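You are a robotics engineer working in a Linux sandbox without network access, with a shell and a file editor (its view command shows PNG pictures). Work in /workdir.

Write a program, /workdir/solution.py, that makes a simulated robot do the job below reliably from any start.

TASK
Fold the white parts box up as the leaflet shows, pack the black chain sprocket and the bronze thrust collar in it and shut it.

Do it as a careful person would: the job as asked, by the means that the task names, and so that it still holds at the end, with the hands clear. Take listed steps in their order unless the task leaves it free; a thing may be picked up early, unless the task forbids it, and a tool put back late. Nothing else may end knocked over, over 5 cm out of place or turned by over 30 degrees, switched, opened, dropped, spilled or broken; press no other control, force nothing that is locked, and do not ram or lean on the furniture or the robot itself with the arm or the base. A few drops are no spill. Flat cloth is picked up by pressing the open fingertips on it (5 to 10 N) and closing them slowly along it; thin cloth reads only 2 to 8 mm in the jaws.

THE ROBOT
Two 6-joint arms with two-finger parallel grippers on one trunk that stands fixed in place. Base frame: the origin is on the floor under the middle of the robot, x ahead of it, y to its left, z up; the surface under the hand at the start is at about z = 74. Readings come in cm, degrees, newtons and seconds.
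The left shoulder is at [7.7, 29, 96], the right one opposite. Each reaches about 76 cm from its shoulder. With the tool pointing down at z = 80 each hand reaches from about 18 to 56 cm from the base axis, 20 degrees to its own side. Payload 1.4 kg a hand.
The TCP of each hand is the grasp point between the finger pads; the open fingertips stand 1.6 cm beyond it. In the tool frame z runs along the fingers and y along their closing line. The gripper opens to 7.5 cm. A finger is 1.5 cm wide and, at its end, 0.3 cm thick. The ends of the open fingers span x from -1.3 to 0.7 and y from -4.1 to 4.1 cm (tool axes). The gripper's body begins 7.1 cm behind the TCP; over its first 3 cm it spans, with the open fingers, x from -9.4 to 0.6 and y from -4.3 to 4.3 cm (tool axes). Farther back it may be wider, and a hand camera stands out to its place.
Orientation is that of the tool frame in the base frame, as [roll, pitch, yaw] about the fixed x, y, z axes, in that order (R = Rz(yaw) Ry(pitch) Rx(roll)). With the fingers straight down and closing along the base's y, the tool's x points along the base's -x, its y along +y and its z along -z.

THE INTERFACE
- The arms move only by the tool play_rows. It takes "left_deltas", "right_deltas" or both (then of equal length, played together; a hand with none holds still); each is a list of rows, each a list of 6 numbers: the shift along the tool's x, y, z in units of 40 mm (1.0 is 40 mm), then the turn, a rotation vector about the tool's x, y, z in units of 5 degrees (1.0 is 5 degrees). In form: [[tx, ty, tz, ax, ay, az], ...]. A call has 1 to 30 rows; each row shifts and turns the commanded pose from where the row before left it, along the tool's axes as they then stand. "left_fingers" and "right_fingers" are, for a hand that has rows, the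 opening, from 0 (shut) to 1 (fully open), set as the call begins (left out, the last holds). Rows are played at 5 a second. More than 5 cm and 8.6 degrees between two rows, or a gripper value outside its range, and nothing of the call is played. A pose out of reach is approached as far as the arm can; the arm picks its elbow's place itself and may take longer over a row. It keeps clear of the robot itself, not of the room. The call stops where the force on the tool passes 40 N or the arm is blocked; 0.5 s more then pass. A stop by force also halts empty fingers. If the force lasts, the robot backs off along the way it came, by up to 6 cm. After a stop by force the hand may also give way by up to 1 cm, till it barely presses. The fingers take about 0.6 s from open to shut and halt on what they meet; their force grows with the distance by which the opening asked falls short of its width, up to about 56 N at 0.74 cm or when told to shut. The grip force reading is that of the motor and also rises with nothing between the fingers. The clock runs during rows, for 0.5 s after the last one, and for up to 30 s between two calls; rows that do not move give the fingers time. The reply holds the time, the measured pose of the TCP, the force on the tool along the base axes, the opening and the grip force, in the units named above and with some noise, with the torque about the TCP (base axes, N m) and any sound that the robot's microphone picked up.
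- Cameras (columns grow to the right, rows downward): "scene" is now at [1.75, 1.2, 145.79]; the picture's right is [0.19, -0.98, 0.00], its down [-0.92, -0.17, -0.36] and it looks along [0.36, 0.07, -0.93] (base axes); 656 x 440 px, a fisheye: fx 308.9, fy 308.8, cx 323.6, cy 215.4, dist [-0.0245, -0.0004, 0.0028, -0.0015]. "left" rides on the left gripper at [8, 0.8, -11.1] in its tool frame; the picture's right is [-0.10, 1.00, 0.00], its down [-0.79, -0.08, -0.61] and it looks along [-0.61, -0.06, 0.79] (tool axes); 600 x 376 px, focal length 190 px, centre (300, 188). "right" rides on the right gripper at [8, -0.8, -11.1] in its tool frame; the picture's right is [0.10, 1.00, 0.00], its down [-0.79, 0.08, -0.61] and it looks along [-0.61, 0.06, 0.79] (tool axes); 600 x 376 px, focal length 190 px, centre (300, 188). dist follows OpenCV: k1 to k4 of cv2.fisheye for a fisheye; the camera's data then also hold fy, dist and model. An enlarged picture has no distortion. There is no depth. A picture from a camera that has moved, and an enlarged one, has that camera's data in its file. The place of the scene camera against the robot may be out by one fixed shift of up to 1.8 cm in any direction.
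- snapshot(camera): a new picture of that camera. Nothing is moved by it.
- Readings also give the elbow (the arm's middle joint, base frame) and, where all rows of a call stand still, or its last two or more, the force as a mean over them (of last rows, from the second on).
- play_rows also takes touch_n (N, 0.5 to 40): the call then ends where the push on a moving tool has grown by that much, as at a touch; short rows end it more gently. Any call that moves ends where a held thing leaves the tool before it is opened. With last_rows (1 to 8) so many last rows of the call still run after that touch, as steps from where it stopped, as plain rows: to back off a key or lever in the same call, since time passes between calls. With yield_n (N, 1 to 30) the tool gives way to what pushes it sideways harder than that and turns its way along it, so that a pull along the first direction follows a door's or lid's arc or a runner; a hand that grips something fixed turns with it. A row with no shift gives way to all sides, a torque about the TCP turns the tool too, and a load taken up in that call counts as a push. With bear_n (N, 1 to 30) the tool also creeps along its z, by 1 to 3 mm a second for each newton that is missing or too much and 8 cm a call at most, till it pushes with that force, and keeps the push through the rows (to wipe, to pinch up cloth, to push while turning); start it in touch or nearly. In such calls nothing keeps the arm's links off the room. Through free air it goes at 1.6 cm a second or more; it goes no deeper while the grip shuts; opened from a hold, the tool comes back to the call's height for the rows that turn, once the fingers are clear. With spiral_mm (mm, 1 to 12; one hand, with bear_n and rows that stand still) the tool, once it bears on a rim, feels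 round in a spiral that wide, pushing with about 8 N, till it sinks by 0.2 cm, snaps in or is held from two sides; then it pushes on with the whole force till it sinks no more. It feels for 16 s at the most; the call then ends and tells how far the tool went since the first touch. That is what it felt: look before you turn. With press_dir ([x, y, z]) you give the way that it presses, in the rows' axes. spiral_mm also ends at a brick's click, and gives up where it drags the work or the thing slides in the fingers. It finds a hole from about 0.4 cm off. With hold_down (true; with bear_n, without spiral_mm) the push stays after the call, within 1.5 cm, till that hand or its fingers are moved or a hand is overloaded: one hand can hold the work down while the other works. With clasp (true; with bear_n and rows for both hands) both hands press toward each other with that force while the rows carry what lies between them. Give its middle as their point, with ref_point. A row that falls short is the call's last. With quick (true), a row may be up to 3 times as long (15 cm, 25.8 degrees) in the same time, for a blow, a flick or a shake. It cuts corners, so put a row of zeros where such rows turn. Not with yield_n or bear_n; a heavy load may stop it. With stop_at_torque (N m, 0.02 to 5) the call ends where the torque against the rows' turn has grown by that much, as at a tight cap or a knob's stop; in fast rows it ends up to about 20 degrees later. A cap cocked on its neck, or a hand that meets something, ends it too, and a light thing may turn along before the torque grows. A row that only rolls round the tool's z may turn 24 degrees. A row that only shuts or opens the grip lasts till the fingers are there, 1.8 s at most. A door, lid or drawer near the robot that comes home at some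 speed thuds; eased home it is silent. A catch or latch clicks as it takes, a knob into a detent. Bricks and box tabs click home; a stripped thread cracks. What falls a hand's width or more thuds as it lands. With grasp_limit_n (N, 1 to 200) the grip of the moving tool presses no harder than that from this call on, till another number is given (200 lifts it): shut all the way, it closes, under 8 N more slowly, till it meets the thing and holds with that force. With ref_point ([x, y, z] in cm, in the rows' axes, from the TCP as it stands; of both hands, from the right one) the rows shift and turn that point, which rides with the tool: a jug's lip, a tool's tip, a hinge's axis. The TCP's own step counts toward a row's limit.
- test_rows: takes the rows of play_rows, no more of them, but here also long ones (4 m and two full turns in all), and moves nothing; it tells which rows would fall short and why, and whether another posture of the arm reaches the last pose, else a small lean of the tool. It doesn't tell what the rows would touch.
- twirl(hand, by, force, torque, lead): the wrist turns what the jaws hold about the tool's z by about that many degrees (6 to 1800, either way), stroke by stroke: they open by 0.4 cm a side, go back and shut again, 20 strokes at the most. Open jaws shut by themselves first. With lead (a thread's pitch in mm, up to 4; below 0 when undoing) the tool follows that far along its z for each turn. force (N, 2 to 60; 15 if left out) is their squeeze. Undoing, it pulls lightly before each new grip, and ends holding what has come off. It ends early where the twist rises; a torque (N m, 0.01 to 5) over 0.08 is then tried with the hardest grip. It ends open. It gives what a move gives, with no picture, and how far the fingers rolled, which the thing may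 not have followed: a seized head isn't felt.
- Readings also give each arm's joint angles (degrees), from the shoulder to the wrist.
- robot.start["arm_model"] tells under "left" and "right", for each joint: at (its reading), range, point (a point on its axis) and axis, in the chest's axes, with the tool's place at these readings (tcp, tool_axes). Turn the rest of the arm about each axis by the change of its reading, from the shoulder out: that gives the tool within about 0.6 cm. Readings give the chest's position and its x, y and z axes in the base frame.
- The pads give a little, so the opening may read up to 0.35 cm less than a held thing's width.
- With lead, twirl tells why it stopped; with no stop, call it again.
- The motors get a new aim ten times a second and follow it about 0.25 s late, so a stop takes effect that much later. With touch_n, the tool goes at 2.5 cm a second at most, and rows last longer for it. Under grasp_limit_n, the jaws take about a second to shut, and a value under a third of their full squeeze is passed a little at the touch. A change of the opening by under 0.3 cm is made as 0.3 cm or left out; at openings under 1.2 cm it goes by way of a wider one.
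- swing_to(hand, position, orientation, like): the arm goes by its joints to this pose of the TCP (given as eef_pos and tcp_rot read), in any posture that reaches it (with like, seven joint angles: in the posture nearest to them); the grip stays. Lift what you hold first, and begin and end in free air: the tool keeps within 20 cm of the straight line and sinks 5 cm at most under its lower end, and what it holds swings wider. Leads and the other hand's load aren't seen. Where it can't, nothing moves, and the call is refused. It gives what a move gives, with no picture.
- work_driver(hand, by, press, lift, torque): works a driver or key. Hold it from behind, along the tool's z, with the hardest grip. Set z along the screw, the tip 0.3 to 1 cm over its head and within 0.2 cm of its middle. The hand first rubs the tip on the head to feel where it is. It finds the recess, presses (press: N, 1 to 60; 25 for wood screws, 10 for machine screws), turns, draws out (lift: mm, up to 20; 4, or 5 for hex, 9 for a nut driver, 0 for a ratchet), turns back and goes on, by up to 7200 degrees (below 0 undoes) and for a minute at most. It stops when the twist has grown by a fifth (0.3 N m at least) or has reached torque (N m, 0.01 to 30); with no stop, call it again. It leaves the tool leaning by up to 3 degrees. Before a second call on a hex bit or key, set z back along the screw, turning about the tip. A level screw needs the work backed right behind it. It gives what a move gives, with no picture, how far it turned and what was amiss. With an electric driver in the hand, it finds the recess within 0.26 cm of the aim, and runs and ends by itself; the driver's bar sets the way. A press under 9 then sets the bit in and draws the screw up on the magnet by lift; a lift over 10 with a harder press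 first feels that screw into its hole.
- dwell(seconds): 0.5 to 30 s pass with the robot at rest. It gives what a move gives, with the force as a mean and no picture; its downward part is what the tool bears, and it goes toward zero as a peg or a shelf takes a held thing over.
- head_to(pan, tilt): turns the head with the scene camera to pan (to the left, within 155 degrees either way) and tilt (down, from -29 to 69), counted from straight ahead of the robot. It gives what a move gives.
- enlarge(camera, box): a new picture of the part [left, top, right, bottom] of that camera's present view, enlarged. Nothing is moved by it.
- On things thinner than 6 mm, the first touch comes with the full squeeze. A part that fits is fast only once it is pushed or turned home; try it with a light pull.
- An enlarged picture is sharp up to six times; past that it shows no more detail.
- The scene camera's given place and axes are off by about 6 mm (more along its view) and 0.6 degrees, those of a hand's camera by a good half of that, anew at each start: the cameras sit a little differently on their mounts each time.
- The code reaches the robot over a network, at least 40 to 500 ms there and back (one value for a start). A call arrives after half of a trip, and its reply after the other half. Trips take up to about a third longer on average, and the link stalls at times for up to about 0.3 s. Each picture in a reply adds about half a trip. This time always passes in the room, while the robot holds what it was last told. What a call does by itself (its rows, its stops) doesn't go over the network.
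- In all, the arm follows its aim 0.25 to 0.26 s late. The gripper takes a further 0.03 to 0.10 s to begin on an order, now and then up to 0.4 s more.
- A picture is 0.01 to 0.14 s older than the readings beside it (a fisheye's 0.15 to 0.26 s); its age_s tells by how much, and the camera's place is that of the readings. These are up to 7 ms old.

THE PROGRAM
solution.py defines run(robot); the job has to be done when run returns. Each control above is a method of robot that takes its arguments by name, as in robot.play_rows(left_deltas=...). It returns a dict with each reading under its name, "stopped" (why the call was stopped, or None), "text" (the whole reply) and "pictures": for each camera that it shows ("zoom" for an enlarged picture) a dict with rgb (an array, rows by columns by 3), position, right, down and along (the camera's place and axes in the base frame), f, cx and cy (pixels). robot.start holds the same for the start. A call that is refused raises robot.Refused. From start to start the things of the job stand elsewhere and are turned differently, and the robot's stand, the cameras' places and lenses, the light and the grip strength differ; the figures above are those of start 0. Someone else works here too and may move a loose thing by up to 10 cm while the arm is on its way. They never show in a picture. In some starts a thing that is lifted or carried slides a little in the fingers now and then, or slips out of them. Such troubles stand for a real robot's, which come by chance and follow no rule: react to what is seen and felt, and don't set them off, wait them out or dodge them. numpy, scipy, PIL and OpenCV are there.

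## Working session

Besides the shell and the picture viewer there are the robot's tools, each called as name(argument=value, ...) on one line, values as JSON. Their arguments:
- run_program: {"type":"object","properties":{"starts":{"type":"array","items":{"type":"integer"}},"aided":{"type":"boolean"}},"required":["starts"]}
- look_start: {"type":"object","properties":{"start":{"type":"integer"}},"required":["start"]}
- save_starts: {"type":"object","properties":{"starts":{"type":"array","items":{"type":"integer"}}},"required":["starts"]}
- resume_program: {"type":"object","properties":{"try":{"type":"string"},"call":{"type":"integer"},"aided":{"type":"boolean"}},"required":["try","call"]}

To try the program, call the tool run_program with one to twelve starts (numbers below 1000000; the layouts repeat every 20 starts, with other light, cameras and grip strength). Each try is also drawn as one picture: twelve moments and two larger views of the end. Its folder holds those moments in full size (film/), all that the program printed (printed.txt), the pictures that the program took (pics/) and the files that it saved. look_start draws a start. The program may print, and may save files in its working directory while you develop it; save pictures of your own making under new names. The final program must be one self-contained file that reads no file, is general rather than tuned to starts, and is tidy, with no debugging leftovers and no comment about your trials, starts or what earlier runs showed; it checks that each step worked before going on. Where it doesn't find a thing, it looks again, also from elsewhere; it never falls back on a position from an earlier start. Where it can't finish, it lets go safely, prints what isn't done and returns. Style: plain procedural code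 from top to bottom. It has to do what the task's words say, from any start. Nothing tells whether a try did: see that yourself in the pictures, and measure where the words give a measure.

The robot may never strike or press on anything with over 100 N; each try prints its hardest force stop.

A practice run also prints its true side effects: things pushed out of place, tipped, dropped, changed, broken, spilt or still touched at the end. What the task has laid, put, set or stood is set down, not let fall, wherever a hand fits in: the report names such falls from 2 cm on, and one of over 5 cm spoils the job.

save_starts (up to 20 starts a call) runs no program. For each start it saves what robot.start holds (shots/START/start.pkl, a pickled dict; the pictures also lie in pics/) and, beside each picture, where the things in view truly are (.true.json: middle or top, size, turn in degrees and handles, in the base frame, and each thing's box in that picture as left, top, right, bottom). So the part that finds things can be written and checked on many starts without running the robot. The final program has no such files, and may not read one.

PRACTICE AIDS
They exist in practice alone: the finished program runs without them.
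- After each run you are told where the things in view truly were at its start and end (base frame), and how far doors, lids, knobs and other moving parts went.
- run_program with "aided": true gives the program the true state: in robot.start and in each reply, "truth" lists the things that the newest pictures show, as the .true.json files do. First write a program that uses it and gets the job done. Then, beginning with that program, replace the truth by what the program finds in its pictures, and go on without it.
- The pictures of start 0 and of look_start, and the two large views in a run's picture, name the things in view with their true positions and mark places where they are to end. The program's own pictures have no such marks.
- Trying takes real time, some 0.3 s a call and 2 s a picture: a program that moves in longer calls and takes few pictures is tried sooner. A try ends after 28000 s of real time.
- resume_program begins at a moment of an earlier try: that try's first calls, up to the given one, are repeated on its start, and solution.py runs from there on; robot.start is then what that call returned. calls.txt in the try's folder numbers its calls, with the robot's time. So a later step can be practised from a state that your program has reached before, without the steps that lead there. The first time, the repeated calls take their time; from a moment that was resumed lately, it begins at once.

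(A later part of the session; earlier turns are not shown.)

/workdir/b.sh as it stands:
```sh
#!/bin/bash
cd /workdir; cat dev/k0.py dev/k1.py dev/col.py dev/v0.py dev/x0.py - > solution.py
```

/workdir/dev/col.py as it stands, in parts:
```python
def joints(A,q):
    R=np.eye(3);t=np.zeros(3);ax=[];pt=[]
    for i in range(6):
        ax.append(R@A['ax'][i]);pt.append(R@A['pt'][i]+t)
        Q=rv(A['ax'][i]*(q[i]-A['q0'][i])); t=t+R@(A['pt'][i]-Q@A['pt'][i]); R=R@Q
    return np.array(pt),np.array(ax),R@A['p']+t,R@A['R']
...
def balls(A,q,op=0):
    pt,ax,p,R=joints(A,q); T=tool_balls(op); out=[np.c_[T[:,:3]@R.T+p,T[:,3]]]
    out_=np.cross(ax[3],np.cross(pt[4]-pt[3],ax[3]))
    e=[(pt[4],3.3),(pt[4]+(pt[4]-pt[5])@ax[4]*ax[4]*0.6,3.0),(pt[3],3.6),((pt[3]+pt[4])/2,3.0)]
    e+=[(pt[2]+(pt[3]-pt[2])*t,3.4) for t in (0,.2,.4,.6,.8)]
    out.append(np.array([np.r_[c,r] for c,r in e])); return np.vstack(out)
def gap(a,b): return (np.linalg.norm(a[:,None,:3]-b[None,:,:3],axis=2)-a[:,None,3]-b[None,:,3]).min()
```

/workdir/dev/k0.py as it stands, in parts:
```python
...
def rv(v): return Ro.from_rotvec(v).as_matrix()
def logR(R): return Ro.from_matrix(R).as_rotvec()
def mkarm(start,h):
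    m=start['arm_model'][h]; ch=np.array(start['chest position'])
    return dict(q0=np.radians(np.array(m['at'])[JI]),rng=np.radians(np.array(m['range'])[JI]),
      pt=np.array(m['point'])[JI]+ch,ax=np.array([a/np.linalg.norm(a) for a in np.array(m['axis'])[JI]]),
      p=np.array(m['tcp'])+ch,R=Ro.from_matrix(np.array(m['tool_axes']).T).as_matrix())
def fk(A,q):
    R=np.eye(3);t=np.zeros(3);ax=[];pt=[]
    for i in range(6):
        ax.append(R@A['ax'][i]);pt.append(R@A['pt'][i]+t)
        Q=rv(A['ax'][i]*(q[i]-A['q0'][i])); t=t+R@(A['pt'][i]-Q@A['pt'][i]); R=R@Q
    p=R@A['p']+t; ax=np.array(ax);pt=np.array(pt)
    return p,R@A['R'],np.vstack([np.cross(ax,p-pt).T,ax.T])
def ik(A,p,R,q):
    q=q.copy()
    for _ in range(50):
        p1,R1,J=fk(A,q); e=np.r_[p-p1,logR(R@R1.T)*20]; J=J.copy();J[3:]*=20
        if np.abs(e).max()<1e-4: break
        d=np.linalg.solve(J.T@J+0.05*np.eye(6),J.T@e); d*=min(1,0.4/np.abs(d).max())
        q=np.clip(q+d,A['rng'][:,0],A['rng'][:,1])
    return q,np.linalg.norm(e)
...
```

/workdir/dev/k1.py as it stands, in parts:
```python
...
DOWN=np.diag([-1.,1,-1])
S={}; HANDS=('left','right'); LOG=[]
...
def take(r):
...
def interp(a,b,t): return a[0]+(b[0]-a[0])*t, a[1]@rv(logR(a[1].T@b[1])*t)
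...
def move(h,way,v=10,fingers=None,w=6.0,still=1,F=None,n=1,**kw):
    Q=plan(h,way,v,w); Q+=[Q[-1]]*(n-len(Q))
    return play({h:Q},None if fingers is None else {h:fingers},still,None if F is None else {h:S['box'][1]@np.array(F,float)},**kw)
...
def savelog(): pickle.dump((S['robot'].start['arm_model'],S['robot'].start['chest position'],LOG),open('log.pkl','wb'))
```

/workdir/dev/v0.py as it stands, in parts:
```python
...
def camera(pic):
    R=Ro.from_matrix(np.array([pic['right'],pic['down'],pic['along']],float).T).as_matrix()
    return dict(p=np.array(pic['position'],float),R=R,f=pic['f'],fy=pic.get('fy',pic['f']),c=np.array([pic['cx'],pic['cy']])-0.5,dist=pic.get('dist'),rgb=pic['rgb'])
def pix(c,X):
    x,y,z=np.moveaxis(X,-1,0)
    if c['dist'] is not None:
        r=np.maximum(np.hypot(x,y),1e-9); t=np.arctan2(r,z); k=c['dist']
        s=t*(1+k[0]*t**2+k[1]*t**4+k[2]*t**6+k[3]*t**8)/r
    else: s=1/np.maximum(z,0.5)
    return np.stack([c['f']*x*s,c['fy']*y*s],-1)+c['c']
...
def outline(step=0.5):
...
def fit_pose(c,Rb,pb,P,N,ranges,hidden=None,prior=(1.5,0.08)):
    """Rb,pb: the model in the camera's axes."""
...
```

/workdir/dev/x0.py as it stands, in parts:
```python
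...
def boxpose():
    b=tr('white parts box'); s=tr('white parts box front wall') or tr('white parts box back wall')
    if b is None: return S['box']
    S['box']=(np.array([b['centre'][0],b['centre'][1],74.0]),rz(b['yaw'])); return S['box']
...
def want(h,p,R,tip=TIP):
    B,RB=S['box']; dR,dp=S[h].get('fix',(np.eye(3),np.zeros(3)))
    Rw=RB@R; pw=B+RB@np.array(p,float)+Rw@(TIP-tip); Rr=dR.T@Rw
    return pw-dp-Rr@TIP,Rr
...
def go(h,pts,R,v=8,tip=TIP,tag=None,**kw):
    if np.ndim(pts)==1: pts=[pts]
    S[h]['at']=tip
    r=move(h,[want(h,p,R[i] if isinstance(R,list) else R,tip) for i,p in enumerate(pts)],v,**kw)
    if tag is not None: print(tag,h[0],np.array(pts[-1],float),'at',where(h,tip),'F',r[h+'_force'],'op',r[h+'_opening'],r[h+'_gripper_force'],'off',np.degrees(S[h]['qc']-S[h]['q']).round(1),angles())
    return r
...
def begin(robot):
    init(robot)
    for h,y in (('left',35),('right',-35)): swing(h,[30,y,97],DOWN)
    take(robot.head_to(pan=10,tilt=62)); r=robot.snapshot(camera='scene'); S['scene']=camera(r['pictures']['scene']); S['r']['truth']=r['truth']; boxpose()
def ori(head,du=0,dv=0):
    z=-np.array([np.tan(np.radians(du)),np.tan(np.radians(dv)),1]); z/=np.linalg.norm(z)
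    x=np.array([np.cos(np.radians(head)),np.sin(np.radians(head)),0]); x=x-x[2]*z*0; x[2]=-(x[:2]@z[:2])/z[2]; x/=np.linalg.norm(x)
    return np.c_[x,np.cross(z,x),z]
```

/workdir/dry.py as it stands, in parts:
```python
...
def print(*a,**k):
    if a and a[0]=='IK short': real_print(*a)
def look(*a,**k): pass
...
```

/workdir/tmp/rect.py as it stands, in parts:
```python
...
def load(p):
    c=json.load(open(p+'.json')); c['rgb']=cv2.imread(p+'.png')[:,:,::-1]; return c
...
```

```bash
cd /workdir && ./b.sh <<'EOF'
def zoom(h,box=(180,90,420,240)): S['robot'].enlarge(camera=h,box=list(box))
def run(robot):
    begin(robot); h='left'
    inner=lambda op:np.array([0.05,op/2,1.6])
    O=lambda a:ori(90,a,0)
    R=O(-3); P=[-6.5,0,0.3]
    go(h,[[-6.7,12,6],[-6.7,0,4]],R,fingers=1,v=15,tip=inner(7.5)); look(h)
    go(h,[-6.5,0,1.3],R,tip=inner(7.5)); look(h)
    go(h,P,R,v=3,F=[0,0,-6],tip=inner(7.5),n=3)
    go(h,P,R,v=3,F=[0,0,-20],tip=inner(6.7),n=3,fingers=6.7/7.5)
    go(h,P,R,tag='squeeze',tip=inner(6.4),n=5,fingers=0,grasp_limit_n=10)
    for a in (20,35):
        go(h,P,O(a),tag=a,tip=inner(6.3),w=3)
    go(h,P,O(35),tag='open',tip=inner(7.5),fingers=1,F=[0,0,-8],n=3,grasp_limit_n=200)
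    go(h,P,O(0),tag='back',tip=inner(7.5))
    go(h,P,O(0),tag='squeeze',tip=inner(6),n=5,fingers=0,grasp_limit_n=8,F=[0,0,-14]); zoom(h)
    for a,op in ((10,5.5),(20,4),(30,2)):
        go(h,P,O(a),tag=a,tip=inner(op),w=3)
    zoom(h)
    go(h,P,O(30),tag='open',tip=inner(7.5),fingers=1,F=[0,0,0],n=3,grasp_limit_n=200)
    go(h,[-6.5,0,1],O(0),tag='back',tip=inner(7.5))
    mid=np.array([0.05,0,1.6])
    for a in (0,15,30,40):
        boxpose()
        go(h,[-7.65,0,1.2],O(0),tip=mid)
        go(h,[-7.65,0,1.2],O(0),tag='shut',tip=mid,fingers=0.6/7.5,n=4)
        if a: go(h,[[-7.65+1.0*np.sin(np.radians(b)),0,1.0*np.cos(np.radians(b))] for b in (a/2,a)],[O(a/2),O(a)],tag=a,tip=mid,w=3); zoom(h)
        go(h,[-7.65,0,1.5],O(a/2),tip=mid,fingers=0.5,n=2)
        go(h,[-8.65,0,1.5],O(0),tag='free',tip=mid,fingers=1,n=2)
    go(h,[-6.7,0,8],O(0),tag='up',tip=inner(7.5),F=[0,0,0])
    take(robot.dwell(seconds=30)); go(h,[-6.7,0,8],O(0),tag='later',tip=inner(7.5))
EOF
python3 dry.py 0
```

```text
dry ok
```

run_program(starts=[0], aided=true)

```text
start 0: the program ran to its end; ended at 105 s after 48 calls; force stops 0; side effects: none; picture: runs/023_start0/film.png
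truly, at the start (base frame, cm): white parts box middle [39.0, 14.9, 74.1], turned 6.0 degrees; black chain sprocket middle [40.5, -20.7, 74.8], turned -58.0 degrees; white parts box inside top [39.0, 15.1, 74.3], turned 6.0 degrees; bronze thrust collar middle [61.5, -8.5, 74.8], turned -108.0 degrees; white parts box left side middle [28.7, 13.7, 74.1], turned to -0.0 degrees (shut 90.0, open 0.0); white parts box inner wall middle [40.9, -1.6, 74.1], turned to -0.0 degrees (shut 90.0, open 0.0); white parts box left front ear middle [29.8, 3.5, 74.1], turned to -0.0 degrees (shut 90.0, open 0.0); white parts box wall top middle [40.5, 1.5, 74.1], turned to -0.0 degrees (shut 90.0, open 0.0); white parts box left back ear middle [27.6, 23.9, 74.1], turned to 0.0 degrees (shut 90.0, open 0.0); white parts box front wall middle [40.2, 4.5, 74.1], turned to -0.0 degrees (shut 90.0, open 0.0); white parts box back wall middle [37.9, 25.3, 74.1], turned to -0.0 degrees (shut 90.0, open 0.0); white parts box right side middle [49.4, 16.0, 74.1], turned to -0.0 degrees (shut 90.0, open 0.0); white parts box right front ear middle [50.5, 5.8, 74.1], turned to -0.0 degrees (shut 90.0, open 0.0); white parts box left lid wing middle [27.5, 34.4, 74.1], turned to 0.0 degrees (shut 90.0, open 0.0); white parts box right back ear middle [48.2, 26.2, 74.1], turned to 0.0 degrees (shut 90.0, open 0.0); white parts box lid middle [36.8, 35.1, 74.1], turned to 0.0 degrees (shut 90.0, open 0.0)
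truly, at the end (base frame, cm): white parts box middle [50.1, 15.9, 74.2], turned 9.0 degrees; black chain sprocket middle [40.5, -20.7, 74.8], turned -58.0 degrees; white parts box inside top [50.1, 16.1, 74.3], turned 9.0 degrees; bronze thrust collar middle [61.5, -8.5, 74.8], turned -108.0 degrees; white parts box left side middle [41.1, 14.4, 76.5], turned to 57.9 degrees (shut 90.0, open 0.0); white parts box left back ear middle [39.5, 24.6, 76.5], turned to 0.1 degrees (shut 90.0, open 0.0); white parts box left front ear middle [42.8, 4.3, 76.5], turned to -0.1 degrees (shut 90.0, open 0.0); white parts box back wall middle [48.4, 26.2, 74.2], turned to -0.0 degrees (shut 90.0, open 0.0); white parts box front wall middle [51.9, 5.6, 74.2], turned to 0.0 degrees (shut 90.0, open 0.0); white parts box wall top middle [52.4, 2.6, 74.2], turned to -0.0 degrees (shut 90.0, open 0.0); white parts box left lid wing middle [37.6, 34.8, 74.2], turned to 1.2 degrees (shut 90.0, open 0.0); white parts box inner wall middle [52.9, -0.4, 74.2], turned to 0.0 degrees (shut 90.0, open 0.0); white parts box right side middle [60.4, 17.6, 74.2], turned to 0.1 degrees (shut 90.0, open 0.0); white parts box lid middle [46.8, 36.0, 74.1], turned to 0.0 degrees (shut 90.0, open 0.0); white parts box right back ear middle [58.7, 27.8, 74.2], turned to 0.0 degrees (shut 90.0, open 0.0); white parts box right front ear middle [62.1, 7.5, 74.2], turned to 0.1 degrees (shut 90.0, open 0.0)
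truly, parts that move: white parts box left side turns from 90 (shut) to 0 (open) degrees: -0 at the start, -0 to 109.2 on the way, 57.9 at the end; white parts box inner wall turns from 90 (shut) to 0 (open) degrees: -0 at the start, -0 to -0 on the way, 0 at the end; white parts box left front ear turns from 90 (shut) to 0 (open) degrees: -0 at the start, -0.1 to -0 on the way, -0.1 at the end; white parts box wall top turns from 90 (shut) to 0 (open) degrees: -0 at the start, -0 to -0 on the way, -0 at the end; white parts box left back ear turns from 90 (shut) to 0 (open) degrees: 0 at the start, -0.1 to 0.2 on the way, 0.1 at the end; white parts box front wall turns from 90 (shut) to 0 (open) degrees: -0 at the start, -0 to 0.7 on the way, 0 at the end; white parts box back wall turns from 90 (shut) to 0 (open) degrees: -0 at the start, -0 to 0.2 on the way, -0 at the end; white parts box right side turns from 90 (shut) to 0 (open) degrees: -0 at the start, -0 to 0.1 on the way, 0.1 at the end
 5.15 5.6 off [ -1.3   5.3  -0.1 -14.8   2.4  -4.2] ls=44 B[38.9, 14.8],6,0
open l [-6.5  0.   0.3] at [-7.45 -0.09  1.62] F [3.8, -1.3, 3.7] op 7.49 0.0 off [ 0.6 -0.5  1.  -4.7  1.1  0. ] ls=18 B[38.9, 14.8],6,0
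back l [-6.5  0.   1. ] at [-6.57 -0.21  1.08] F [3.6, -1.4, -2.1] op 7.49 0.1 off [ 0.6 -1.4  0.8 -1.6  1.6  1. ] ls=18 B[38.9, 14.8],6,0
shut l [-7.65  0.    1.2 ] at [-7.69  0.53  3.16] F [-6.3, 0.3, 18.1] op 1.55 55.1 off [-0.5  3.8  0.6 -3.8 -0.1 -1.3] ls=43 B[41.6, 15.3],6,0
free l [-8.65  0.    1.5 ] at [-7.67 -0.37  2.49] F [1.5, -0.2, 0.7] op 7.49 0.0 off [ 0.6  0.2  1.  -1.4 -0.9  1.1] ls=20 B[43.0, 15.5],8,0
shut l [-7.65  0.    1.2 ] at [-7.09  0.61  3.56] F [-3.8, 0.4, 18.1] op 1.22 40.3 off [-0.6  3.8  1.1 -3.7 -1.8 -1.5] ls=53 B[45.8, 16.2],9,0
15 l [-7.39  0.    0.97] at [-6.21  0.56  4.44] F [-2.7, 0.0, 17.4] op 1.12 35.0 off [-0.4  5.1  1.5 -3.8 -4.4 -2.1] ls=69 B[45.8, 16.2],9,0
free l [-8.65  0.    1.5 ] at [-8.63 -0.06  1.6 ] F [3.9, -1.6, -0.2] op 7.49 0.0 off [ 0.6 -1.5  0.8 -1.7  1.1  1.1] llw=1 ls=21 B[46.8, 16.0],11,0
shut l [-7.65  0.    1.2 ] at [-6.15  0.26  3.68] F [-3.7, 0.6, 13.5] op 0.76 7.4 off [-0.2  3.6  1.6 -2.1 -2.1 -0.8] llw=1 ls=73 B[49.0, 16.5],11,0
30 l [-7.15  0.    0.87] at [-4.87  0.14  4.34] F [-1.3, 1.6, 13.6] op 0.79 9.0 off [-0.   5.4  1.6 -0.7 -4.1 -1.6] llw=1 ls=99 B[48.9, 16.5],11,0
free l [-8.65  0.    1.5 ] at [-8.61 -0.22  1.38] F [5.1, -1.7, -2.2] op 7.49 0.1 off [ 0.5 -2.1  1.2 -1.6  1.4  1.1] llw=1 ls=49 B[48.5, 16.3],11,0
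shut l [-7.65  0.    1.2 ] at [-6.84  0.31  1.53] F [-1.2, 0.5, 0.9] op 0.58 1.8 off [-0.   1.3  0.   1.1 -0.3 -0.7] llw=1 ls=83 B[49.1, 16.5],11,0
IK short left 4.6 [ 20.82  80.87  33.17  88.    73.18 -62.32]
IK short left 8.07 [ 20.34  92.59   9.36  88.    72.14 -63.54]
IK short left 14.95 [ 19.88  84.29  24.92  88.    71.15 -64.78]
IK short left 15.63 [ 19.45  84.62  24.92  86.29  70.22 -66.05]
40 l [-7.01  0.    0.77] at [-2.27 -2.54  1.38] F [3.9, -2.4, 14.8] op 0.54 0.4 off [-0.5  2.1  5.4 -3.3 -1.6 -3.5] llw=1 ls=109 B[53.4, 15.1],14,0
free l [-8.65  0.    1.5 ] at [-8.75 -0.18  1.27] F [5.7, -2.6, -1.7] op 7.49 0.0 off [ 0.5 -2.   0.8 -1.3  1.5  1.1] llw=1 ls=58 B[50.1, 15.9],9,0
up l [-6.7  0.   8. ] at [-6.97  0.2   7.81] F [-0.1, 1.0, -2.2] op 7.49 0.0 off [ 0.7 -1.9 -0.9  0.9  0.3  0.9] llw=1 ls=58 B[50.1, 15.9],9,0
later l [-6.7  0.   8. ] at [-6.76 -0.17  8.26] F [0.2, 0.8, -1.8] op 7.49 0.1 off [ 0.4 -1.5 -0.4  0.8  0.3  0.7] llw=1 ls=58 B[50.1, 15.9],9,0
```

```bash
cd /workdir && head -12 runs/023_start0/printed.txt | cut -c1-170
```

```text
 look left 69 69 [ 0.68 -0.19  0.74] [-0.56 -2.73 -0.03]
 look left 51 51 [ 0.64 -0.21  0.73] [-0.21 -2.97 -0.23]
squeeze l [-6.5  0.   0.3] at [-6.83 -0.01  0.77] F [-4.3, -1.3, 27.5] op 5.62 10.6 off [-0.9  5.7  2.1 -2.6 -7.  -0.9]  B[38.9, 14.8],6,0
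20 l [-6.5  0.   0.3] at [-6.79 -0.32  1.  ] F [-3.4, -1.8, 25.1] op 5.22 6.6 off [ -0.9   5.9   1.4 -10.3  -1.1  -2.8] ls=23 B[39.0, 14.8],6,0
35 l [-6.5  0.   0.3] at [-6.62 -0.43  1.12] F [-3.2, -1.8, 25.1] op 5.08 11.4 off [ -0.8   6.1   0.6 -15.8   1.2  -4.2] ls=38 B[39.0, 14.8],6,0
open l [-6.5  0.   0.3] at [-7.2  -0.52  1.54] F [3.6, -1.5, 12.1] op 7.42 0.0 off [ 0.4  1.3  1.2 -9.8  1.7 -0.9] ls=11 B[39.0, 14.8],6,0
back l [-6.5  0.   0.3] at [-7.39  0.07  0.96] F [-0.1, -2.7, 12.1] op 7.45 0.1 off [ 0.2  1.3  1.6 -5.2 -0.1  0.6] ls=11 B[39.0, 14.8],6,0
squeeze l [-6.5  0.   0.3] at [-7.19  0.14  0.87] F [-4.0, -0.9, 20.4] op 5.15 14.9 off [-1.2  4.6  1.3 -3.5 -2.6 -1.6] ls=10 B[38.8, 14.8],6,0
10 l [-6.5  0.   0.3] at [-7.39  0.02  1.02] F [-4.7, 0.6, 21.5] op 5.15 6.4 off [-1.1  4.8  0.9 -6.  -2.  -1.9] ls=21 B[38.8, 14.8],6,0
20 l [-6.5  0.   0.3] at [-7.91 -0.09  1.49] F [-6.3, -1.9, 22.0] op 5.15 6.5 off [ -1.2   5.    0.6 -10.2   0.6  -2.3] ls=32 B[38.8, 14.8],6,0
30 l [-6.5  0.   0.3] at [-8.47 -0.05  2.33] F [-5.3, -0.8, 23.0] op 5.15 5.6 off [ -1.3   5.3  -0.1 -14.8   2.4  -4.2] ls=44 B[38.9, 14.8],6,0
open l [-6.5  0.   0.3] at [-7.45 -0.09  1.62] F [3.8, -1.3, 3.7] op 7.49 0.0 off [ 0.6 -0.5  1.  -4.7  1.1  0. ] ls=18 B[38.9, 14.8],6,0
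```

```bash
cd /workdir
./b.sh <<'EOF'
def run(robot):
    begin(robot); rng=np.random.default_rng(int(abs(robot.start['left_eef_pos'][0])*100))
    B,RB=S['box']
    for h,s in (('left',1),('right',-1)):
        H=S[h]; k=0; other=balls(S[HANDS[s>0]]['A'],S[HANDS[s>0]]['q'],7.5)
        while k<22:
            p=np.array([rng.uniform(-12,12),rng.uniform(-2,26) if s>0 else rng.uniform(-16,6),rng.uniform(4,12)])
            R=ori(rng.uniform(70,200)*s,rng.uniform(-45,40),s*rng.uniform(-15,45))
            way=want(h,p,R); cur=fk(H['A'],H['qd'])[:2]; q=H['qd']; ok=True
            for t in np.linspace(0.1,1,10):
                q,e=ik(H['A'],*interp(cur,way,t),q); b=balls(H['A'],q,0)
                m=np.degrees(np.minimum(q-H['A']['rng'][:,0],H['A']['rng'][:,1]-q).min())
                if e>0.01 or m<5 or gap(b,other)<8 or (b[:,2]-b[:,3]).min()<77 or (b[:-5,0]-b[:-5,3]).min()<20 or (b[:,0]+b[:,3]).max()>B[0]+17: ok=False;break
            if not ok: continue
            k+=1; move(h,[way],20,fingers=0,w=8,still=2); r=robot.snapshot(camera=h); pic=dict(r['pictures'][h])
            LOG.append((h,H['q'].copy(),H['qc'].copy(),pic,B,RB))
        move(h,[(np.array([30,35*s,97.]),DOWN)],20,w=8)
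    savelog()
EOF
python3 dry.py 6 | tail -3; rm -f log.pkl
```

```text
dry ok
```

run_program(starts=[6,1], aided=true)

```text
start 6: the program ran to its end; ended at 163 s after 94 calls; force stops 0; side effects: none; picture: runs/024_start6/film.png
truly, at the start (base frame, cm): white parts box middle [39.1, 4.6, 74.1], turned 0.0 degrees; black chain sprocket middle [34.1, -24.8, 74.8], turned -45.0 degrees; white parts box inside top [39.1, 4.8, 74.3], turned 0.0 degrees; bronze thrust collar middle [52.1, -18.4, 74.8], turned 160.0 degrees; white parts box left side middle [28.7, 4.6, 74.1], turned to -0.0 degrees (shut 90.0, open 0.0); white parts box left back ear middle [28.7, 14.9, 74.1], turned to 0.0 degrees (shut 90.0, open 0.0); white parts box back wall middle [39.1, 15.0, 74.1], turned to -0.0 degrees (shut 90.0, open 0.0); white parts box left front ear middle [28.7, -5.6, 74.1], turned to -0.0 degrees (shut 90.0, open 0.0); white parts box front wall middle [39.1, -5.8, 74.1], turned to -0.0 degrees (shut 90.0, open 0.0); white parts box right side middle [49.5, 4.6, 74.1], turned to -0.0 degrees (shut 90.0, open 0.0); white parts box left lid wing middle [29.9, 25.3, 74.1], turned to 0.0 degrees (shut 90.0, open 0.0); white parts box wall top middle [39.1, -8.9, 74.1], turned to -0.0 degrees (shut 90.0, open 0.0); white parts box lid middle [39.2, 24.9, 74.1], turned to 0.0 degrees (shut 90.0, open 0.0); white parts box right back ear middle [49.5, 14.8, 74.1], turned to 0.0 degrees (shut 90.0, open 0.0); white parts box inner wall middle [39.1, -12.0, 74.1], turned to -0.0 degrees (shut 90.0, open 0.0); white parts box right front ear middle [49.5, -5.7, 74.1], turned to -0.0 degrees (shut 90.0, open 0.0)
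truly, at the end (base frame, cm): white parts box middle [39.1, 4.6, 74.1], turned 0.0 degrees; black chain sprocket middle [34.1, -24.8, 74.8], turned -45.0 degrees; white parts box inside top [39.1, 4.8, 74.3], turned 0.0 degrees; bronze thrust collar middle [52.1, -18.4, 74.8], turned 160.0 degrees; white parts box lid flap middle [39.2, 34.4, 74.1], turned to 0.0 degrees (shut 90.0, open 0.0); white parts box left lid wing middle [29.9, 25.3, 74.1], turned to 0.0 degrees (shut 90.0, open 0.0); white parts box lid middle [39.2, 24.9, 74.1], turned to 0.0 degrees (shut 90.0, open 0.0); white parts box left back ear middle [28.7, 14.9, 74.1], turned to 0.0 degrees (shut 90.0, open 0.0); white parts box right lid wing middle [48.5, 25.2, 74.1], turned to 0.0 degrees (shut 90.0, open 0.0); white parts box back wall middle [39.1, 15.0, 74.1], turned to -0.0 degrees (shut 90.0, open 0.0); white parts box inner wall middle [39.1, -12.0, 74.1], turned to -0.0 degrees (shut 90.0, open 0.0); white parts box wall top middle [39.1, -8.9, 74.1], turned to -0.0 degrees (shut 90.0, open 0.0); white parts box right back ear middle [49.5, 14.8, 74.1], turned to 0.0 degrees (shut 90.0, open 0.0); white parts box left front ear middle [28.7, -5.6, 74.1], turned to -0.0 degrees (shut 90.0, open 0.0); white parts box front wall middle [39.1, -5.8, 74.1], turned to -0.0 degrees (shut 90.0, open 0.0); white parts box left side middle [28.7, 4.6, 74.1], turned to -0.0 degrees (shut 90.0, open 0.0)
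truly, parts that move: white parts box left side turns from 90 (shut) to 0 (open) degrees: -0 at the start, -0 to -0 on the way, -0 at the end; white parts box left back ear turns from 90 (shut) to 0 (open) degrees: 0 at the start, 0 to 0 on the way, 0 at the end; white parts box back wall turns from 90 (shut) to 0 (open) degrees: -0 at the start, -0 to -0 on the way, -0 at the end; white parts box left front ear turns from 90 (shut) to 0 (open) degrees: -0 at the start, -0 to -0 on the way, -0 at the end; white parts box front wall turns from 90 (shut) to 0 (open) degrees: -0 at the start, -0 to -0 on the way, -0 at the end; white parts box right side turns from 90 (shut) to 0 (open) degrees: -0 at the start, -0 to -0 on the way, -0 at the end; white parts box left lid wing turns from 90 (shut) to 0 (open) degrees: 0 at the start, 0 to 0 on the way, 0 at the end; white parts box wall top turns from 90 (shut) to 0 (open) degrees: -0 at the start, -0 to -0 on the way, -0 at the end

start 1: the program ran to its end; ended at 142 s after 94 calls; force stops 0; side effects: none; picture: runs/024_start1/film.png
truly, at the start (base frame, cm): white parts box middle [43.1, 10.2, 74.1], turned 0.0 degrees; black chain sprocket middle [53.2, -16.7, 74.8], turned -79.0 degrees; white parts box inside top [43.1, 10.4, 74.3], turned 0.0 degrees; bronze thrust collar middle [38.2, -13.8, 74.8], turned 54.0 degrees; white parts box left lid wing middle [33.9, 30.9, 74.1], turned to 0.0 degrees (shut 90.0, open 0.0); white parts box lid flap middle [43.3, 40.0, 74.1], turned to 0.0 degrees (shut 90.0, open 0.0); white parts box lid middle [43.2, 30.5, 74.1], turned to 0.0 degrees (shut 90.0, open 0.0); white parts box left back ear middle [32.8, 20.5, 74.1], turned to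 0.0 degrees (shut 90.0, open 0.0); white parts box back wall middle [43.2, 20.6, 74.1], turned to -0.0 degrees (shut 90.0, open 0.0); white parts box right lid wing middle [52.5, 30.8, 74.1], turned to 0.0 degrees (shut 90.0, open 0.0); white parts box left side middle [32.7, 10.3, 74.1], turned to -0.0 degrees (shut 90.0, open 0.0); white parts box right back ear middle [53.6, 20.4, 74.1], turned to 0.0 degrees (shut 90.0, open 0.0)
truly, at the end (base frame, cm): white parts box middle [43.1, 10.2, 74.1], turned 0.0 degrees; black chain sprocket middle [53.2, -16.7, 74.8], turned -79.0 degrees; white parts box inside top [43.1, 10.4, 74.3], turned 0.0 degrees; bronze thrust collar middle [38.2, -13.8, 74.8], turned 54.0 degrees; white parts box left lid wing middle [33.9, 30.9, 74.1], turned to 0.0 degrees (shut 90.0, open 0.0); white parts box lid middle [43.2, 30.5, 74.1], turned to 0.0 degrees (shut 90.0, open 0.0); white parts box lid flap middle [43.3, 40.0, 74.1], turned to 0.0 degrees (shut 90.0, open 0.0); white parts box left back ear middle [32.8, 20.5, 74.1], turned to 0.0 degrees (shut 90.0, open 0.0); white parts box back wall middle [43.2, 20.6, 74.1], turned to -0.0 degrees (shut 90.0, open 0.0); white parts box right lid wing middle [52.5, 30.8, 74.1], turned to 0.0 degrees (shut 90.0, open 0.0); white parts box left side middle [32.7, 10.3, 74.1], turned to -0.0 degrees (shut 90.0, open 0.0); white parts box right back ear middle [53.6, 20.4, 74.1], turned to 0.0 degrees (shut 90.0, open 0.0); white parts box inner wall middle [43.1, -6.4, 74.1], turned to -0.0 degrees (shut 90.0, open 0.0); white parts box right side middle [53.6, 10.2, 74.1], turned to -0.0 degrees (shut 90.0, open 0.0); white parts box wall top middle [43.1, -3.3, 74.1], turned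 to -0.0 degrees (shut 90.0, open 0.0); white parts box left front ear middle [32.7, 0.0, 74.1], turned to -0.0 degrees (shut 90.0, open 0.0)
truly, parts that move: white parts box left lid wing turns from 90 (shut) to 0 (open) degrees: 0 at the start, 0 to 0 on the way, 0 at the end; white parts box lid flap turns from 90 (shut) to 0 (open) degrees: 0 at the start, 0 to 0 on the way, 0 at the end; white parts box lid turns from 90 (shut) to 0 (open) degrees: 0 at the start, 0 to 0 on the way, 0 at the end; white parts box left back ear turns from 90 (shut) to 0 (open) degrees: 0 at the start, 0 to 0 on the way, 0 at the end; white parts box back wall turns from 90 (shut) to 0 (open) degrees: -0 at the start, -0 to -0 on the way, -0 at the end; white parts box right lid wing turns from 90 (shut) to 0 (open) degrees: 0 at the start, 0 to 0 on the way, 0 at the end; white parts box left side turns from 90 (shut) to 0 (open) degrees: -0 at the start, -0 to -0 on the way, -0 at the end; white parts box right back ear turns from 90 (shut) to 0 (open) degrees: 0 at the start, 0 to 0 on the way, 0 at the end
```

```bash
cd /workdir && cat > tmp/cal1.py <<'EOF'
import sys
for f in ('k0','v0'): exec(open(f'dev/{f}.py').read())
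out={}
for run in ('024_start6','024_start1'):
    am,ch,L=pickle.load(open(f'runs/{run}/log.pkl','rb')); A={h:mkarm({'arm_model':am,'chest position':ch},h) for h in('left','right')}
    P,N=outline(); D=[]
    for h,q,qc,pic,B,RB in L:
        c=camera(pic); best=None
        for ranges in ((24,16,10,6,3,2),(40,24,16,10,6,3,2)):
            r=fit_pose(c,c['R'].T@RB,(B-c['p'])@c['R'],P,N,ranges,own_mask)
            if best is None or r[2].sum()>best[2].sum(): best=r
        Rb,pb,good,seen,res=best
        Rc=RB@Rb.T; pc=B-Rc@pb; p,R,J=fk(A[h],q); tip=p+R@[0,0,1.6]; dR=Rc@c['R'].T; dp=pc+dR@(tip-c['p'])-tip
        if run[-1]=='6': print(h[0],np.degrees(q).round(),good.sum(),seen.sum(),dp,np.degrees(logR(dR)))
        X=P@Rb.T+pb; qq=pix(c,X); t=pix(c,X+np.cross(N,[0,0,1])@Rb.T*0.05)-qq; n=np.c_[t[:,1],-t[:,0]]; n/=np.linalg.norm(n,axis=1)[:,None]+1e-9
        n*=np.sign(((pix(c,X+N@Rb.T*0.05)-qq)*n).sum(1))[:,None]
        D.append(dict(h=h,q=q,qc=qc,c={k:v for k,v in c.items() if k!='rgb'},P=P[good],t=(qq+n*res[:,None])[good],n=n[good],frac=good.sum()/max(1,seen.sum()),B=B,RB=RB,Rc=Rc,pc=pc))
    out[run]=(A,D)
pickle.dump(out,open('tmp/cal.pkl','wb'))
EOF
python3 tmp/cal1.py
```

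```text
l [  2.  50.  89.  73.  50. -79.] 144 144 [0.41 0.13 0.46] [-0.26 -0.01  3.17]
l [ 19.  28. 124.  -7.  74. -77.] 71 71 [-0.62  0.29  0.36] [-2.07  0.62  1.49]
l [ 28.  42.  82.  61.  95. -66.] 129 129 [-0.35 -0.06 -0.01] [-1.58 -0.67  2.95]
l [ 27.  34.  90.  46.  92. -59.] 122 122 [-0.52 -0.16  0.01] [-1.42  0.06  2.07]
l [  7.  13. 136.  -2.  59. -80.] 149 149 [-0.71 -0.03  0.43] [-2.18  0.76  1.15]
l [-12.  36. 102.  67.  54.   6.] 213 213 [0.75 0.29 0.23] [-0.49 -0.34  2.47]
l [ 31.  26. 111.  27.  72. -47.] 120 120 [-0.36  0.13  0.25] [-0.96  0.92  2.35]
l [  9.  15. 123.  34.  86. -52.] 174 174 [-0.2  -0.42  0.25] [-1.94 -0.43  2.35]
l [ 32.  11. 129.   5. 118.  35.] 125 125 [-0.07  0.15  0.29] [-1.86 -0.09  1.16]
l [ 19.  22. 124.  31.  94. -10.] 195 195 [ 0.07 -0.29  0.17] [-1.28 -0.71  2.43]
l [ 11.  28. 101.  63. 100. -26.] 182 182 [ 0.13 -0.49 -0.11] [-1.32 -1.48  2.81]
l [ 20.  23. 116.  53.  92. -24.] 147 147 [ 0.09 -0.26 -0.04] [-0.85 -0.95  2.97]
l [ 11.  -1. 148.  -1.  95. -19.] 195 195 [-0.19 -0.38  0.36] [-2.33 -0.35  0.92]
l [10. 36. 93. 51. 88. 29.] 123 123 [0.38 0.02 0.31] [-0.98 -0.64  2.42]
l [ 44.  15. 116.  18. 111.  46.] 138 138 [-0.19  0.12  0.13] [-1.25  0.65  1.19]
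l [ 24.  22. 123. -12.  89. -12.] 93 93 [-0.4   0.    0.38] [-1.82  0.45  0.76]
l [ 42.  22. 120.  17.  74.  -7.] 109 109 [-0.05  0.18  0.24] [-0.38  0.7   2.21]
l [ 16.  -1. 149. -11.  66. -36.] 175 175 [-0.61 -0.06  0.5 ] [-1.81  0.84  0.94]
l [ 50.  10. 130.  24. 107. -35.] 129 129 [-0.48 -0.   -0.12] [-1.42  0.44  2.07]
l [ 17.  20. 106.  42. 105.  25.] 126 126 [ 0.04 -0.14  0.25] [-1.58 -0.77  1.92]
l [ 27.  48.  86.  77.  62. -67.] 65 65 [ 0.22 -0.08  0.18] [ 0.31 -0.3   3.29]
l [ 11.  36.  96.  70.  55. -35.] 130 130 [ 0.39 -0.17  0.31] [-0.25  0.05  2.58]
r [ 27.  24. 117.  -9.  73. -32.] 86 192 [-0.29 -0.45  0.34] [-1.62 -1.6  -0.6 ]
r [ 28.  31. 107.  23.  58.  58.] 206 206 [-0.44  0.06 -0.02] [-1.21 -1.89  0.85]
r [40. 57. 82. 41. 40. 51.] 128 129 [-0.26 -0.25 -0.4 ] [-0.71 -2.33  0.74]
r [ 41.  18. 134. -15.  96.   3.] 132 224 [-0.28 -0.33  0.19] [-1.09 -1.48  0.04]
r [39. 38. 79. 61. 94. -2.] 172 185 [-0.2   0.09  0.08] [-0.62 -1.78  1.13]
r [ 50.  27. 115.  20. 109. -14.] 131 136 [-0.15 -0.32  0.25] [-0.95 -1.55  0.5 ]
r [ 33.  39.  90.  40.  45. -51.] 99 164 [-0.16 -0.31 -0.31] [-1.02 -2.48  0.67]
r [ 16.  31. 115.  23.  55.   2.] 122 224 [-0.34 -0.21 -0.1 ] [-1.55 -1.68  1.05]
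r [ 35.  32. 100.  19.  99.  15.] 113 133 [-0.35 -0.17  0.27] [-1.23 -1.41  0.33]
r [ 60.  38.  85.  54.  91. -23.] 111 111 [ 0.06 -0.11 -0.13] [-0.42 -2.46  0.89]
r [25. 47. 71. 64. 78. -9.] 154 218 [ 0.05 -0.2  -0.04] [-1.11 -2.    1.19]
r [ 52.  32. 106.  13. 102. -50.] 115 115 [-0.14 -0.3   0.16] [-0.93 -1.81  0.28]
r [ 36.  42.  90.  37. 107.   5.] 61 85 [-0.31 -0.01  0.31] [-1.19 -1.38  0.97]
r [ 32.  27. 124. -14.  68.  53.] 125 130 [-0.3  -0.21 -0.04] [-1.34 -1.56  0.01]
r [ 40.  61.  48.  61.  79. -35.] 97 124 [-0.13 -0.13  0.05] [-0.92 -2.56  0.61]
r [41. 49. 83. 64. 83.  2.] 133 166 [ 0.06 -0.16 -0.24] [-0.54 -2.12  1.59]
r [ 39.  36. 100.  14.  99.  49.] 115 117 [-0.38 -0.13  0.02] [-1.22 -1.31  0.5 ]
r [ 54.  25. 117.  15. 125. -57.] 124 124 [-0.18 -0.22  0.49] [-0.85 -1.56  0.38]
r [ 21.  24. 115.   3.  61. -10.] 113 209 [-0.31 -0.11  0.13] [-1.57 -1.79  0.17]
r [ 43.  39.  92.  35.  66. -17.] 112 137 [-0.06 -0.32 -0.18] [-0.93 -2.21  0.57]
r [ 19.  19. 116.  16.  54. -72.] 150 222 [-0.1  -0.18  0.08] [-1.41 -1.85  0.23]
r [ 30.  10. 143. -21.  74. -15.] 135 245 [-0.21 -0.4   0.18] [-1.28 -1.72 -0.12]
```

```bash
cd /workdir && cat > tmp/cal2.py <<'EOF'
import sys
for f in ('k0','v0','col'): exec(open(f'dev/{f}.py').read())
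from scipy.optimize import least_squares
out=pickle.load(open('tmp/cal.pkl','rb'))
def grav(A,q):
    pt,ax,p,R=joints(A,q); C=[pt[2],pt[3],pt[5],p+R@[-4.4,0,-10],p+R@[8.7,0,-12]]; first=[2,3,5,6,6]
    return np.array([[np.cross(c-pt[i],[0,0,-1])@ax[i]/100*(i<f) for c,f in zip(C,first)] for i in range(6)])
for run,(A,D) in out.items():
  for h in ('left','right'):
    V=[d for d in D if d['h']==h and len(d['P'])>50]
    for d in V:
        d['G']=grav(A[h],d['q']); p,R,_=fk(A[h],d['q']); d['mp']=R.T@(d['c']['p']-p); d['mR']=R.T@d['c']['R']
    for name,feat in (('off',[]),('g3',[(1,1),(2,2),(3,3)]),('g5',[(1,1),(2,2),(3,3),(4,3),(5,4)]),('g5+dir',[(1,1),(2,2),(3,3),(4,3),(5,4)]+[(i,-1) for i in range(6)]),('g5+sgn',[(1,1),(2,2),(3,3),(4,3),(5,4),(3,-2),(4,-2),(5,-2)])):
        def cam(z,d):
            dq=np.radians(z[:6]).copy()
            for (i,k),a in zip(feat,z[15:]): dq[i]+=np.radians(a)*(d['G'][i,k]*10 if k>=0 else np.degrees(d['qc']-d['q'])[i] if k==-1 else np.tanh(d['G'][i,3]*100))
            p,R,_=fk(A[h],d['q']+dq); return p+R@(d['mp']+z[6:9]),R@rv(np.radians(z[9:12]))@d['mR'],p,R
        def res(z):
            r=[]
            for d in V:
                pc,Rc,_,_=cam(z,d); X=d['P']@(d['RB']@rv([0,0,np.radians(z[14])])).T+d['B']+[z[12],z[13],0]
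                r.append(((pix(d['c'],(X-pc)@Rc)-d['t'])*d['n']).sum(1))
            return np.r_[np.concatenate(r),z[:6]/3,z[6:9]/.3,z[9:12]/.4,z[12:14]/.05,z[14]/.3]
        s=least_squares(res,np.zeros(15+len(feat)),loss='soft_l1',f_scale=0.5); z=s.x
        e=[]
        for d in V:
            pc,Rc,p,R=cam(z,d); tip=p+R@[0,0,1.6]; loc=Rc.T@(tip-pc); Q=rv([0,0,np.radians(z[14])]); t2=Q@(d['pc']+d['Rc']@loc-d['B'])+d['B']+[z[12],z[13],0]; e.append(np.linalg.norm(t2-tip))
        print(run[4:],h[0],name,'rms %.2f'%np.sqrt(np.mean(s.fun[:-15]**2)),'tip med %.2f max %.2f'%(np.median(e),max(e)),z[:6],z[6:12],z[15:])
EOF
python3 tmp/cal2.py
```

```text
start6 l off rms 1.07 tip med 0.24 max 0.42 [-1.03 -0.16  1.33 -1.16 -1.68  1.97] [-0.35 -0.23 -0.62 -0.48 -0.24 -0.01] []
start6 l g3 rms 0.94 tip med 0.16 max 0.38 [-0.97 -1.57  1.45 -1.18 -1.54  1.91] [-0.34 -0.18 -0.42 -0.29 -0.15  0.04] [0.27 0.05 0.54]
start6 l g5 rms 0.93 tip med 0.17 max 0.42 [-1.   -1.96  1.68 -1.08 -1.6   1.9 ] [-0.35 -0.18 -0.34 -0.3  -0.15  0.04] [ 0.33 -0.02  0.73  0.4   0.01]
start6 l g5+dir rms 0.71 tip med 0.13 max 0.41 [-1.24 -1.61  1.15 -0.68 -1.7   2.  ] [-0.34 -0.22 -0.25 -0.42 -0.11  0.06] [ 0.33 -0.13  0.95  0.03 -0.08 -0.59 -0.11 -0.06 -0.   -0.16 -0.04]
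start6 l g5+sgn rms 0.86 tip med 0.18 max 0.36 [-0.94 -1.7   1.53 -1.19 -1.49  2.05] [-0.33 -0.19 -0.41 -0.29 -0.14 -0.02] [ 0.28  0.05  0.37 -0.89  0.04  0.1   0.27 53.76]
start6 r off rms 1.03 tip med 0.18 max 0.34 [ 0.47 -0.65  1.49 -1.57  1.17 -0.67] [ 0.07  0.07 -0.23  0.45  0.13 -0.11] []
start6 r g3 rms 0.89 tip med 0.14 max 0.36 [ 0.38 -1.79  2.27 -1.38  1.19 -0.84] [ 0.18  0.1  -0.25  0.37  0.   -0.03] [ 0.32 -0.39  0.64]
start6 r g5 rms 0.87 tip med 0.15 max 0.37 [ 0.39 -2.45  2.56 -1.33  1.16 -0.78] [ 0.22  0.09 -0.1   0.31 -0.04 -0.05] [ 0.4  -0.43  0.9   0.61  0.2 ]
start6 r g5+dir rms 0.56 tip med 0.12 max 0.37 [ 0.49 -2.15  1.57 -1.23  1.22 -0.66] [ 0.17  0.04 -0.1   0.24  0.12 -0.1 ] [ 0.41 -0.27  0.9   0.76 -0.12 -0.4  -0.06 -0.03 -0.07 -0.12 -0.12]
start6 r g5+sgn rms 0.72 tip med 0.15 max 0.35 [ 0.37 -2.44  2.57 -1.29  1.18 -0.55] [ 0.2   0.05 -0.07  0.29 -0.01 -0.21] [ 0.4  -0.47  0.73 -0.34  0.36  0.23  0.31 69.71]
start1 l off rms 1.05 tip med 0.20 max 0.39 [ 0.44 -0.04  1.21  1.13  0.55 -0.77] [ 0.31 -0.24 -0.5  -0.11 -0.1  -0.03] []
start1 l g3 rms 0.97 tip med 0.18 max 0.33 [ 0.4  -0.69  1.32  1.16  0.59 -0.84] [ 0.31 -0.25 -0.35  0.01 -0.05  0.02] [ 0.15 -0.1   0.49]
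start1 l g5 rms 0.91 tip med 0.19 max 0.33 [ 0.35 -1.36  1.58  1.31  0.54 -0.83] [ 0.28 -0.24 -0.18 -0.   -0.05  0.02] [ 0.22 -0.14  0.77  0.71 -0.13]
start1 l g5+dir rms 0.66 tip med 0.10 max 0.28 [ 0.28 -1.11  1.12  1.43  0.57 -0.82] [ 0.19 -0.22 -0.12 -0.12 -0.09 -0.01] [ 0.21 -0.07  0.81  0.56 -0.29 -0.38 -0.09 -0.03 -0.01 -0.13 -0.06]
start1 l g5+sgn rms 0.86 tip med 0.20 max 0.31 [ 0.33 -1.29  1.45  1.3   0.61 -0.84] [ 0.26 -0.25 -0.2   0.01 -0.14  0.03] [  0.22  -0.07   0.32   0.21  -0.1    0.24   0.11 -59.  ]
start1 r off rms 1.98 tip med 0.21 max 0.92 [-0.01 -0.19  0.48 -3.35 -0.4  -2.65] [-0.12  0.16 -0.08 -0.45 -0.04 -0.04] []
start1 r g3 rms 2.10 tip med 0.22 max 0.88 [ 0.1  -2.06  1.48 -4.08 -0.72 -2.53] [-0.27  0.23 -0.1  -0.14  0.22 -0.05] [ 0.24  0.19 -0.08]
start1 r g5 rms 1.96 tip med 0.19 max 0.90 [ 0.22 -4.08  2.31 -3.9  -0.69 -2.45] [-0.28  0.24  0.47 -0.05  0.12 -0.06] [ 0.46  0.12  0.7   2.1  -0.25]
start1 r g5+dir rms 1.69 tip med 0.19 max 0.82 [ 0.19 -2.76  0.59 -3.4  -0.51 -2.38] [-0.28  0.18  0.45 -0.2   0.03 -0.08] [ 0.33  0.33  0.39  1.49 -0.18 -0.36 -0.03 -0.   -0.03 -0.12 -0.04]
start1 r g5+sgn rms 2.03 tip med 0.23 max 0.91 [ 0.33 -3.93  2.49 -3.96 -0.6  -2.25] [-0.22  0.24  0.37 -0.12  0.02 -0.06] [   0.44    0.08    0.51    0.81    0.32    0.13    0.26 -114.01]
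```

```bash
cd /workdir
python3 - <<'EOF'
import cv2,glob,numpy as np
fs=sorted(glob.glob('runs/023_start0/pics/*zoom.png')); print(fs,sorted(glob.glob('runs/023_start0/film/*')))
ims=[cv2.resize(cv2.imread(f),(600,375)) for f in fs[1:5]]
cv2.imwrite('tmp/a.png',np.vstack([np.hstack(ims[:2]),np.hstack(ims[2:4])]))
EOF
```

```text
['runs/023_start0/pics/021_zoom.png', 'runs/023_start0/pics/026_zoom.png', 'runs/023_start0/pics/038_zoom.png', 'runs/023_start0/pics/046_zoom.png', 'runs/023_start0/pics/054_zoom.png'] ['runs/023_start0/film/00_0s.png', 'runs/023_start0/film/01_4s.png', 'runs/023_start0/film/02_16s.png', 'runs/023_start0/film/03_21s.png', 'runs/023_start0/film/04_27s.png', 'runs/023_start0/film/05_39s.png', 'runs/023_start0/film/06_45s.png', 'runs/023_start0/film/07_57s.png', 'runs/023_start0/film/08_62s.png', 'runs/023_start0/film/09_68s.png', 'runs/023_start0/film/10_104s.png', 'runs/023_start0/film/11_105s.png']
```

View /workdir/tmp/a.png

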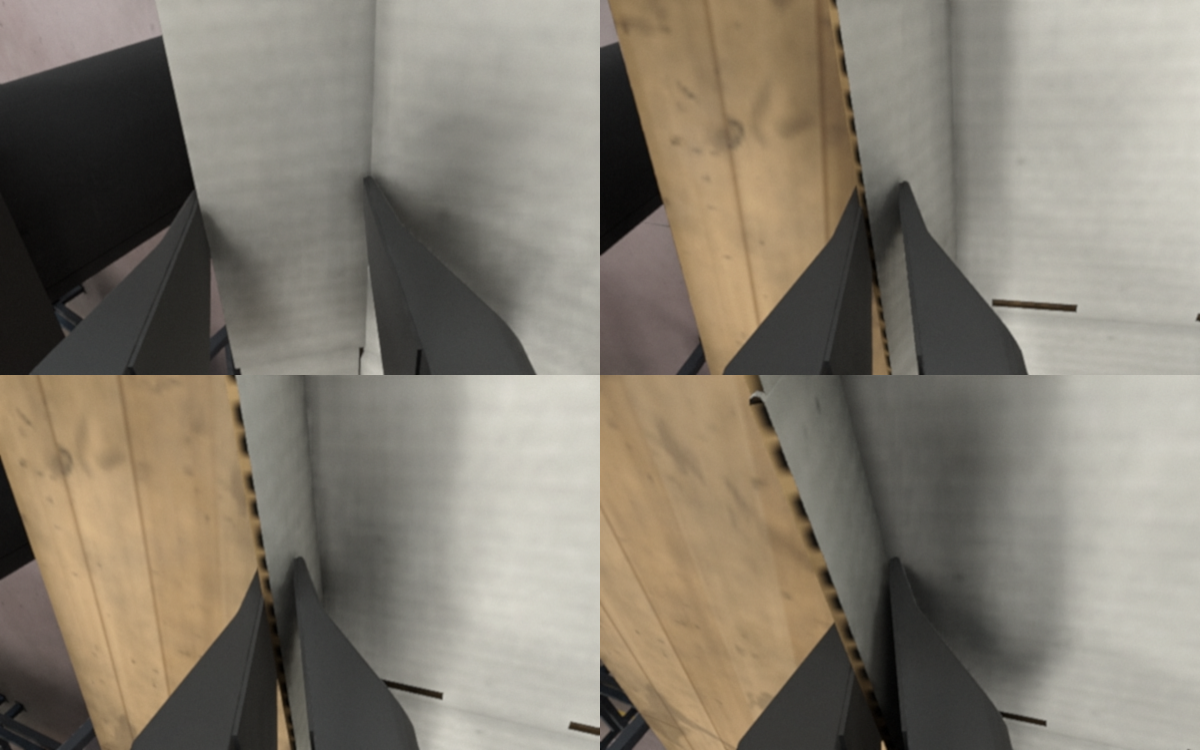

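```bash
cd /workdir && python3 - <<'EOF'
import cv2,numpy as np
ims=[cv2.resize(cv2.imread(f'shots/{n}/pics/000_scene.png')[:330,90:570],(320,220),interpolation=cv2.INTER_AREA) for n in range(20)]
for n,i in enumerate(ims): cv2.putText(i,str(n),(4,16),0,.6,(0,255,255),2)
cv2.imwrite('tmp/a.png',np.vstack([np.hstack(ims[i:i+5]) for i in range(0,20,5)]))
EOF
```

```text
(no output)
```

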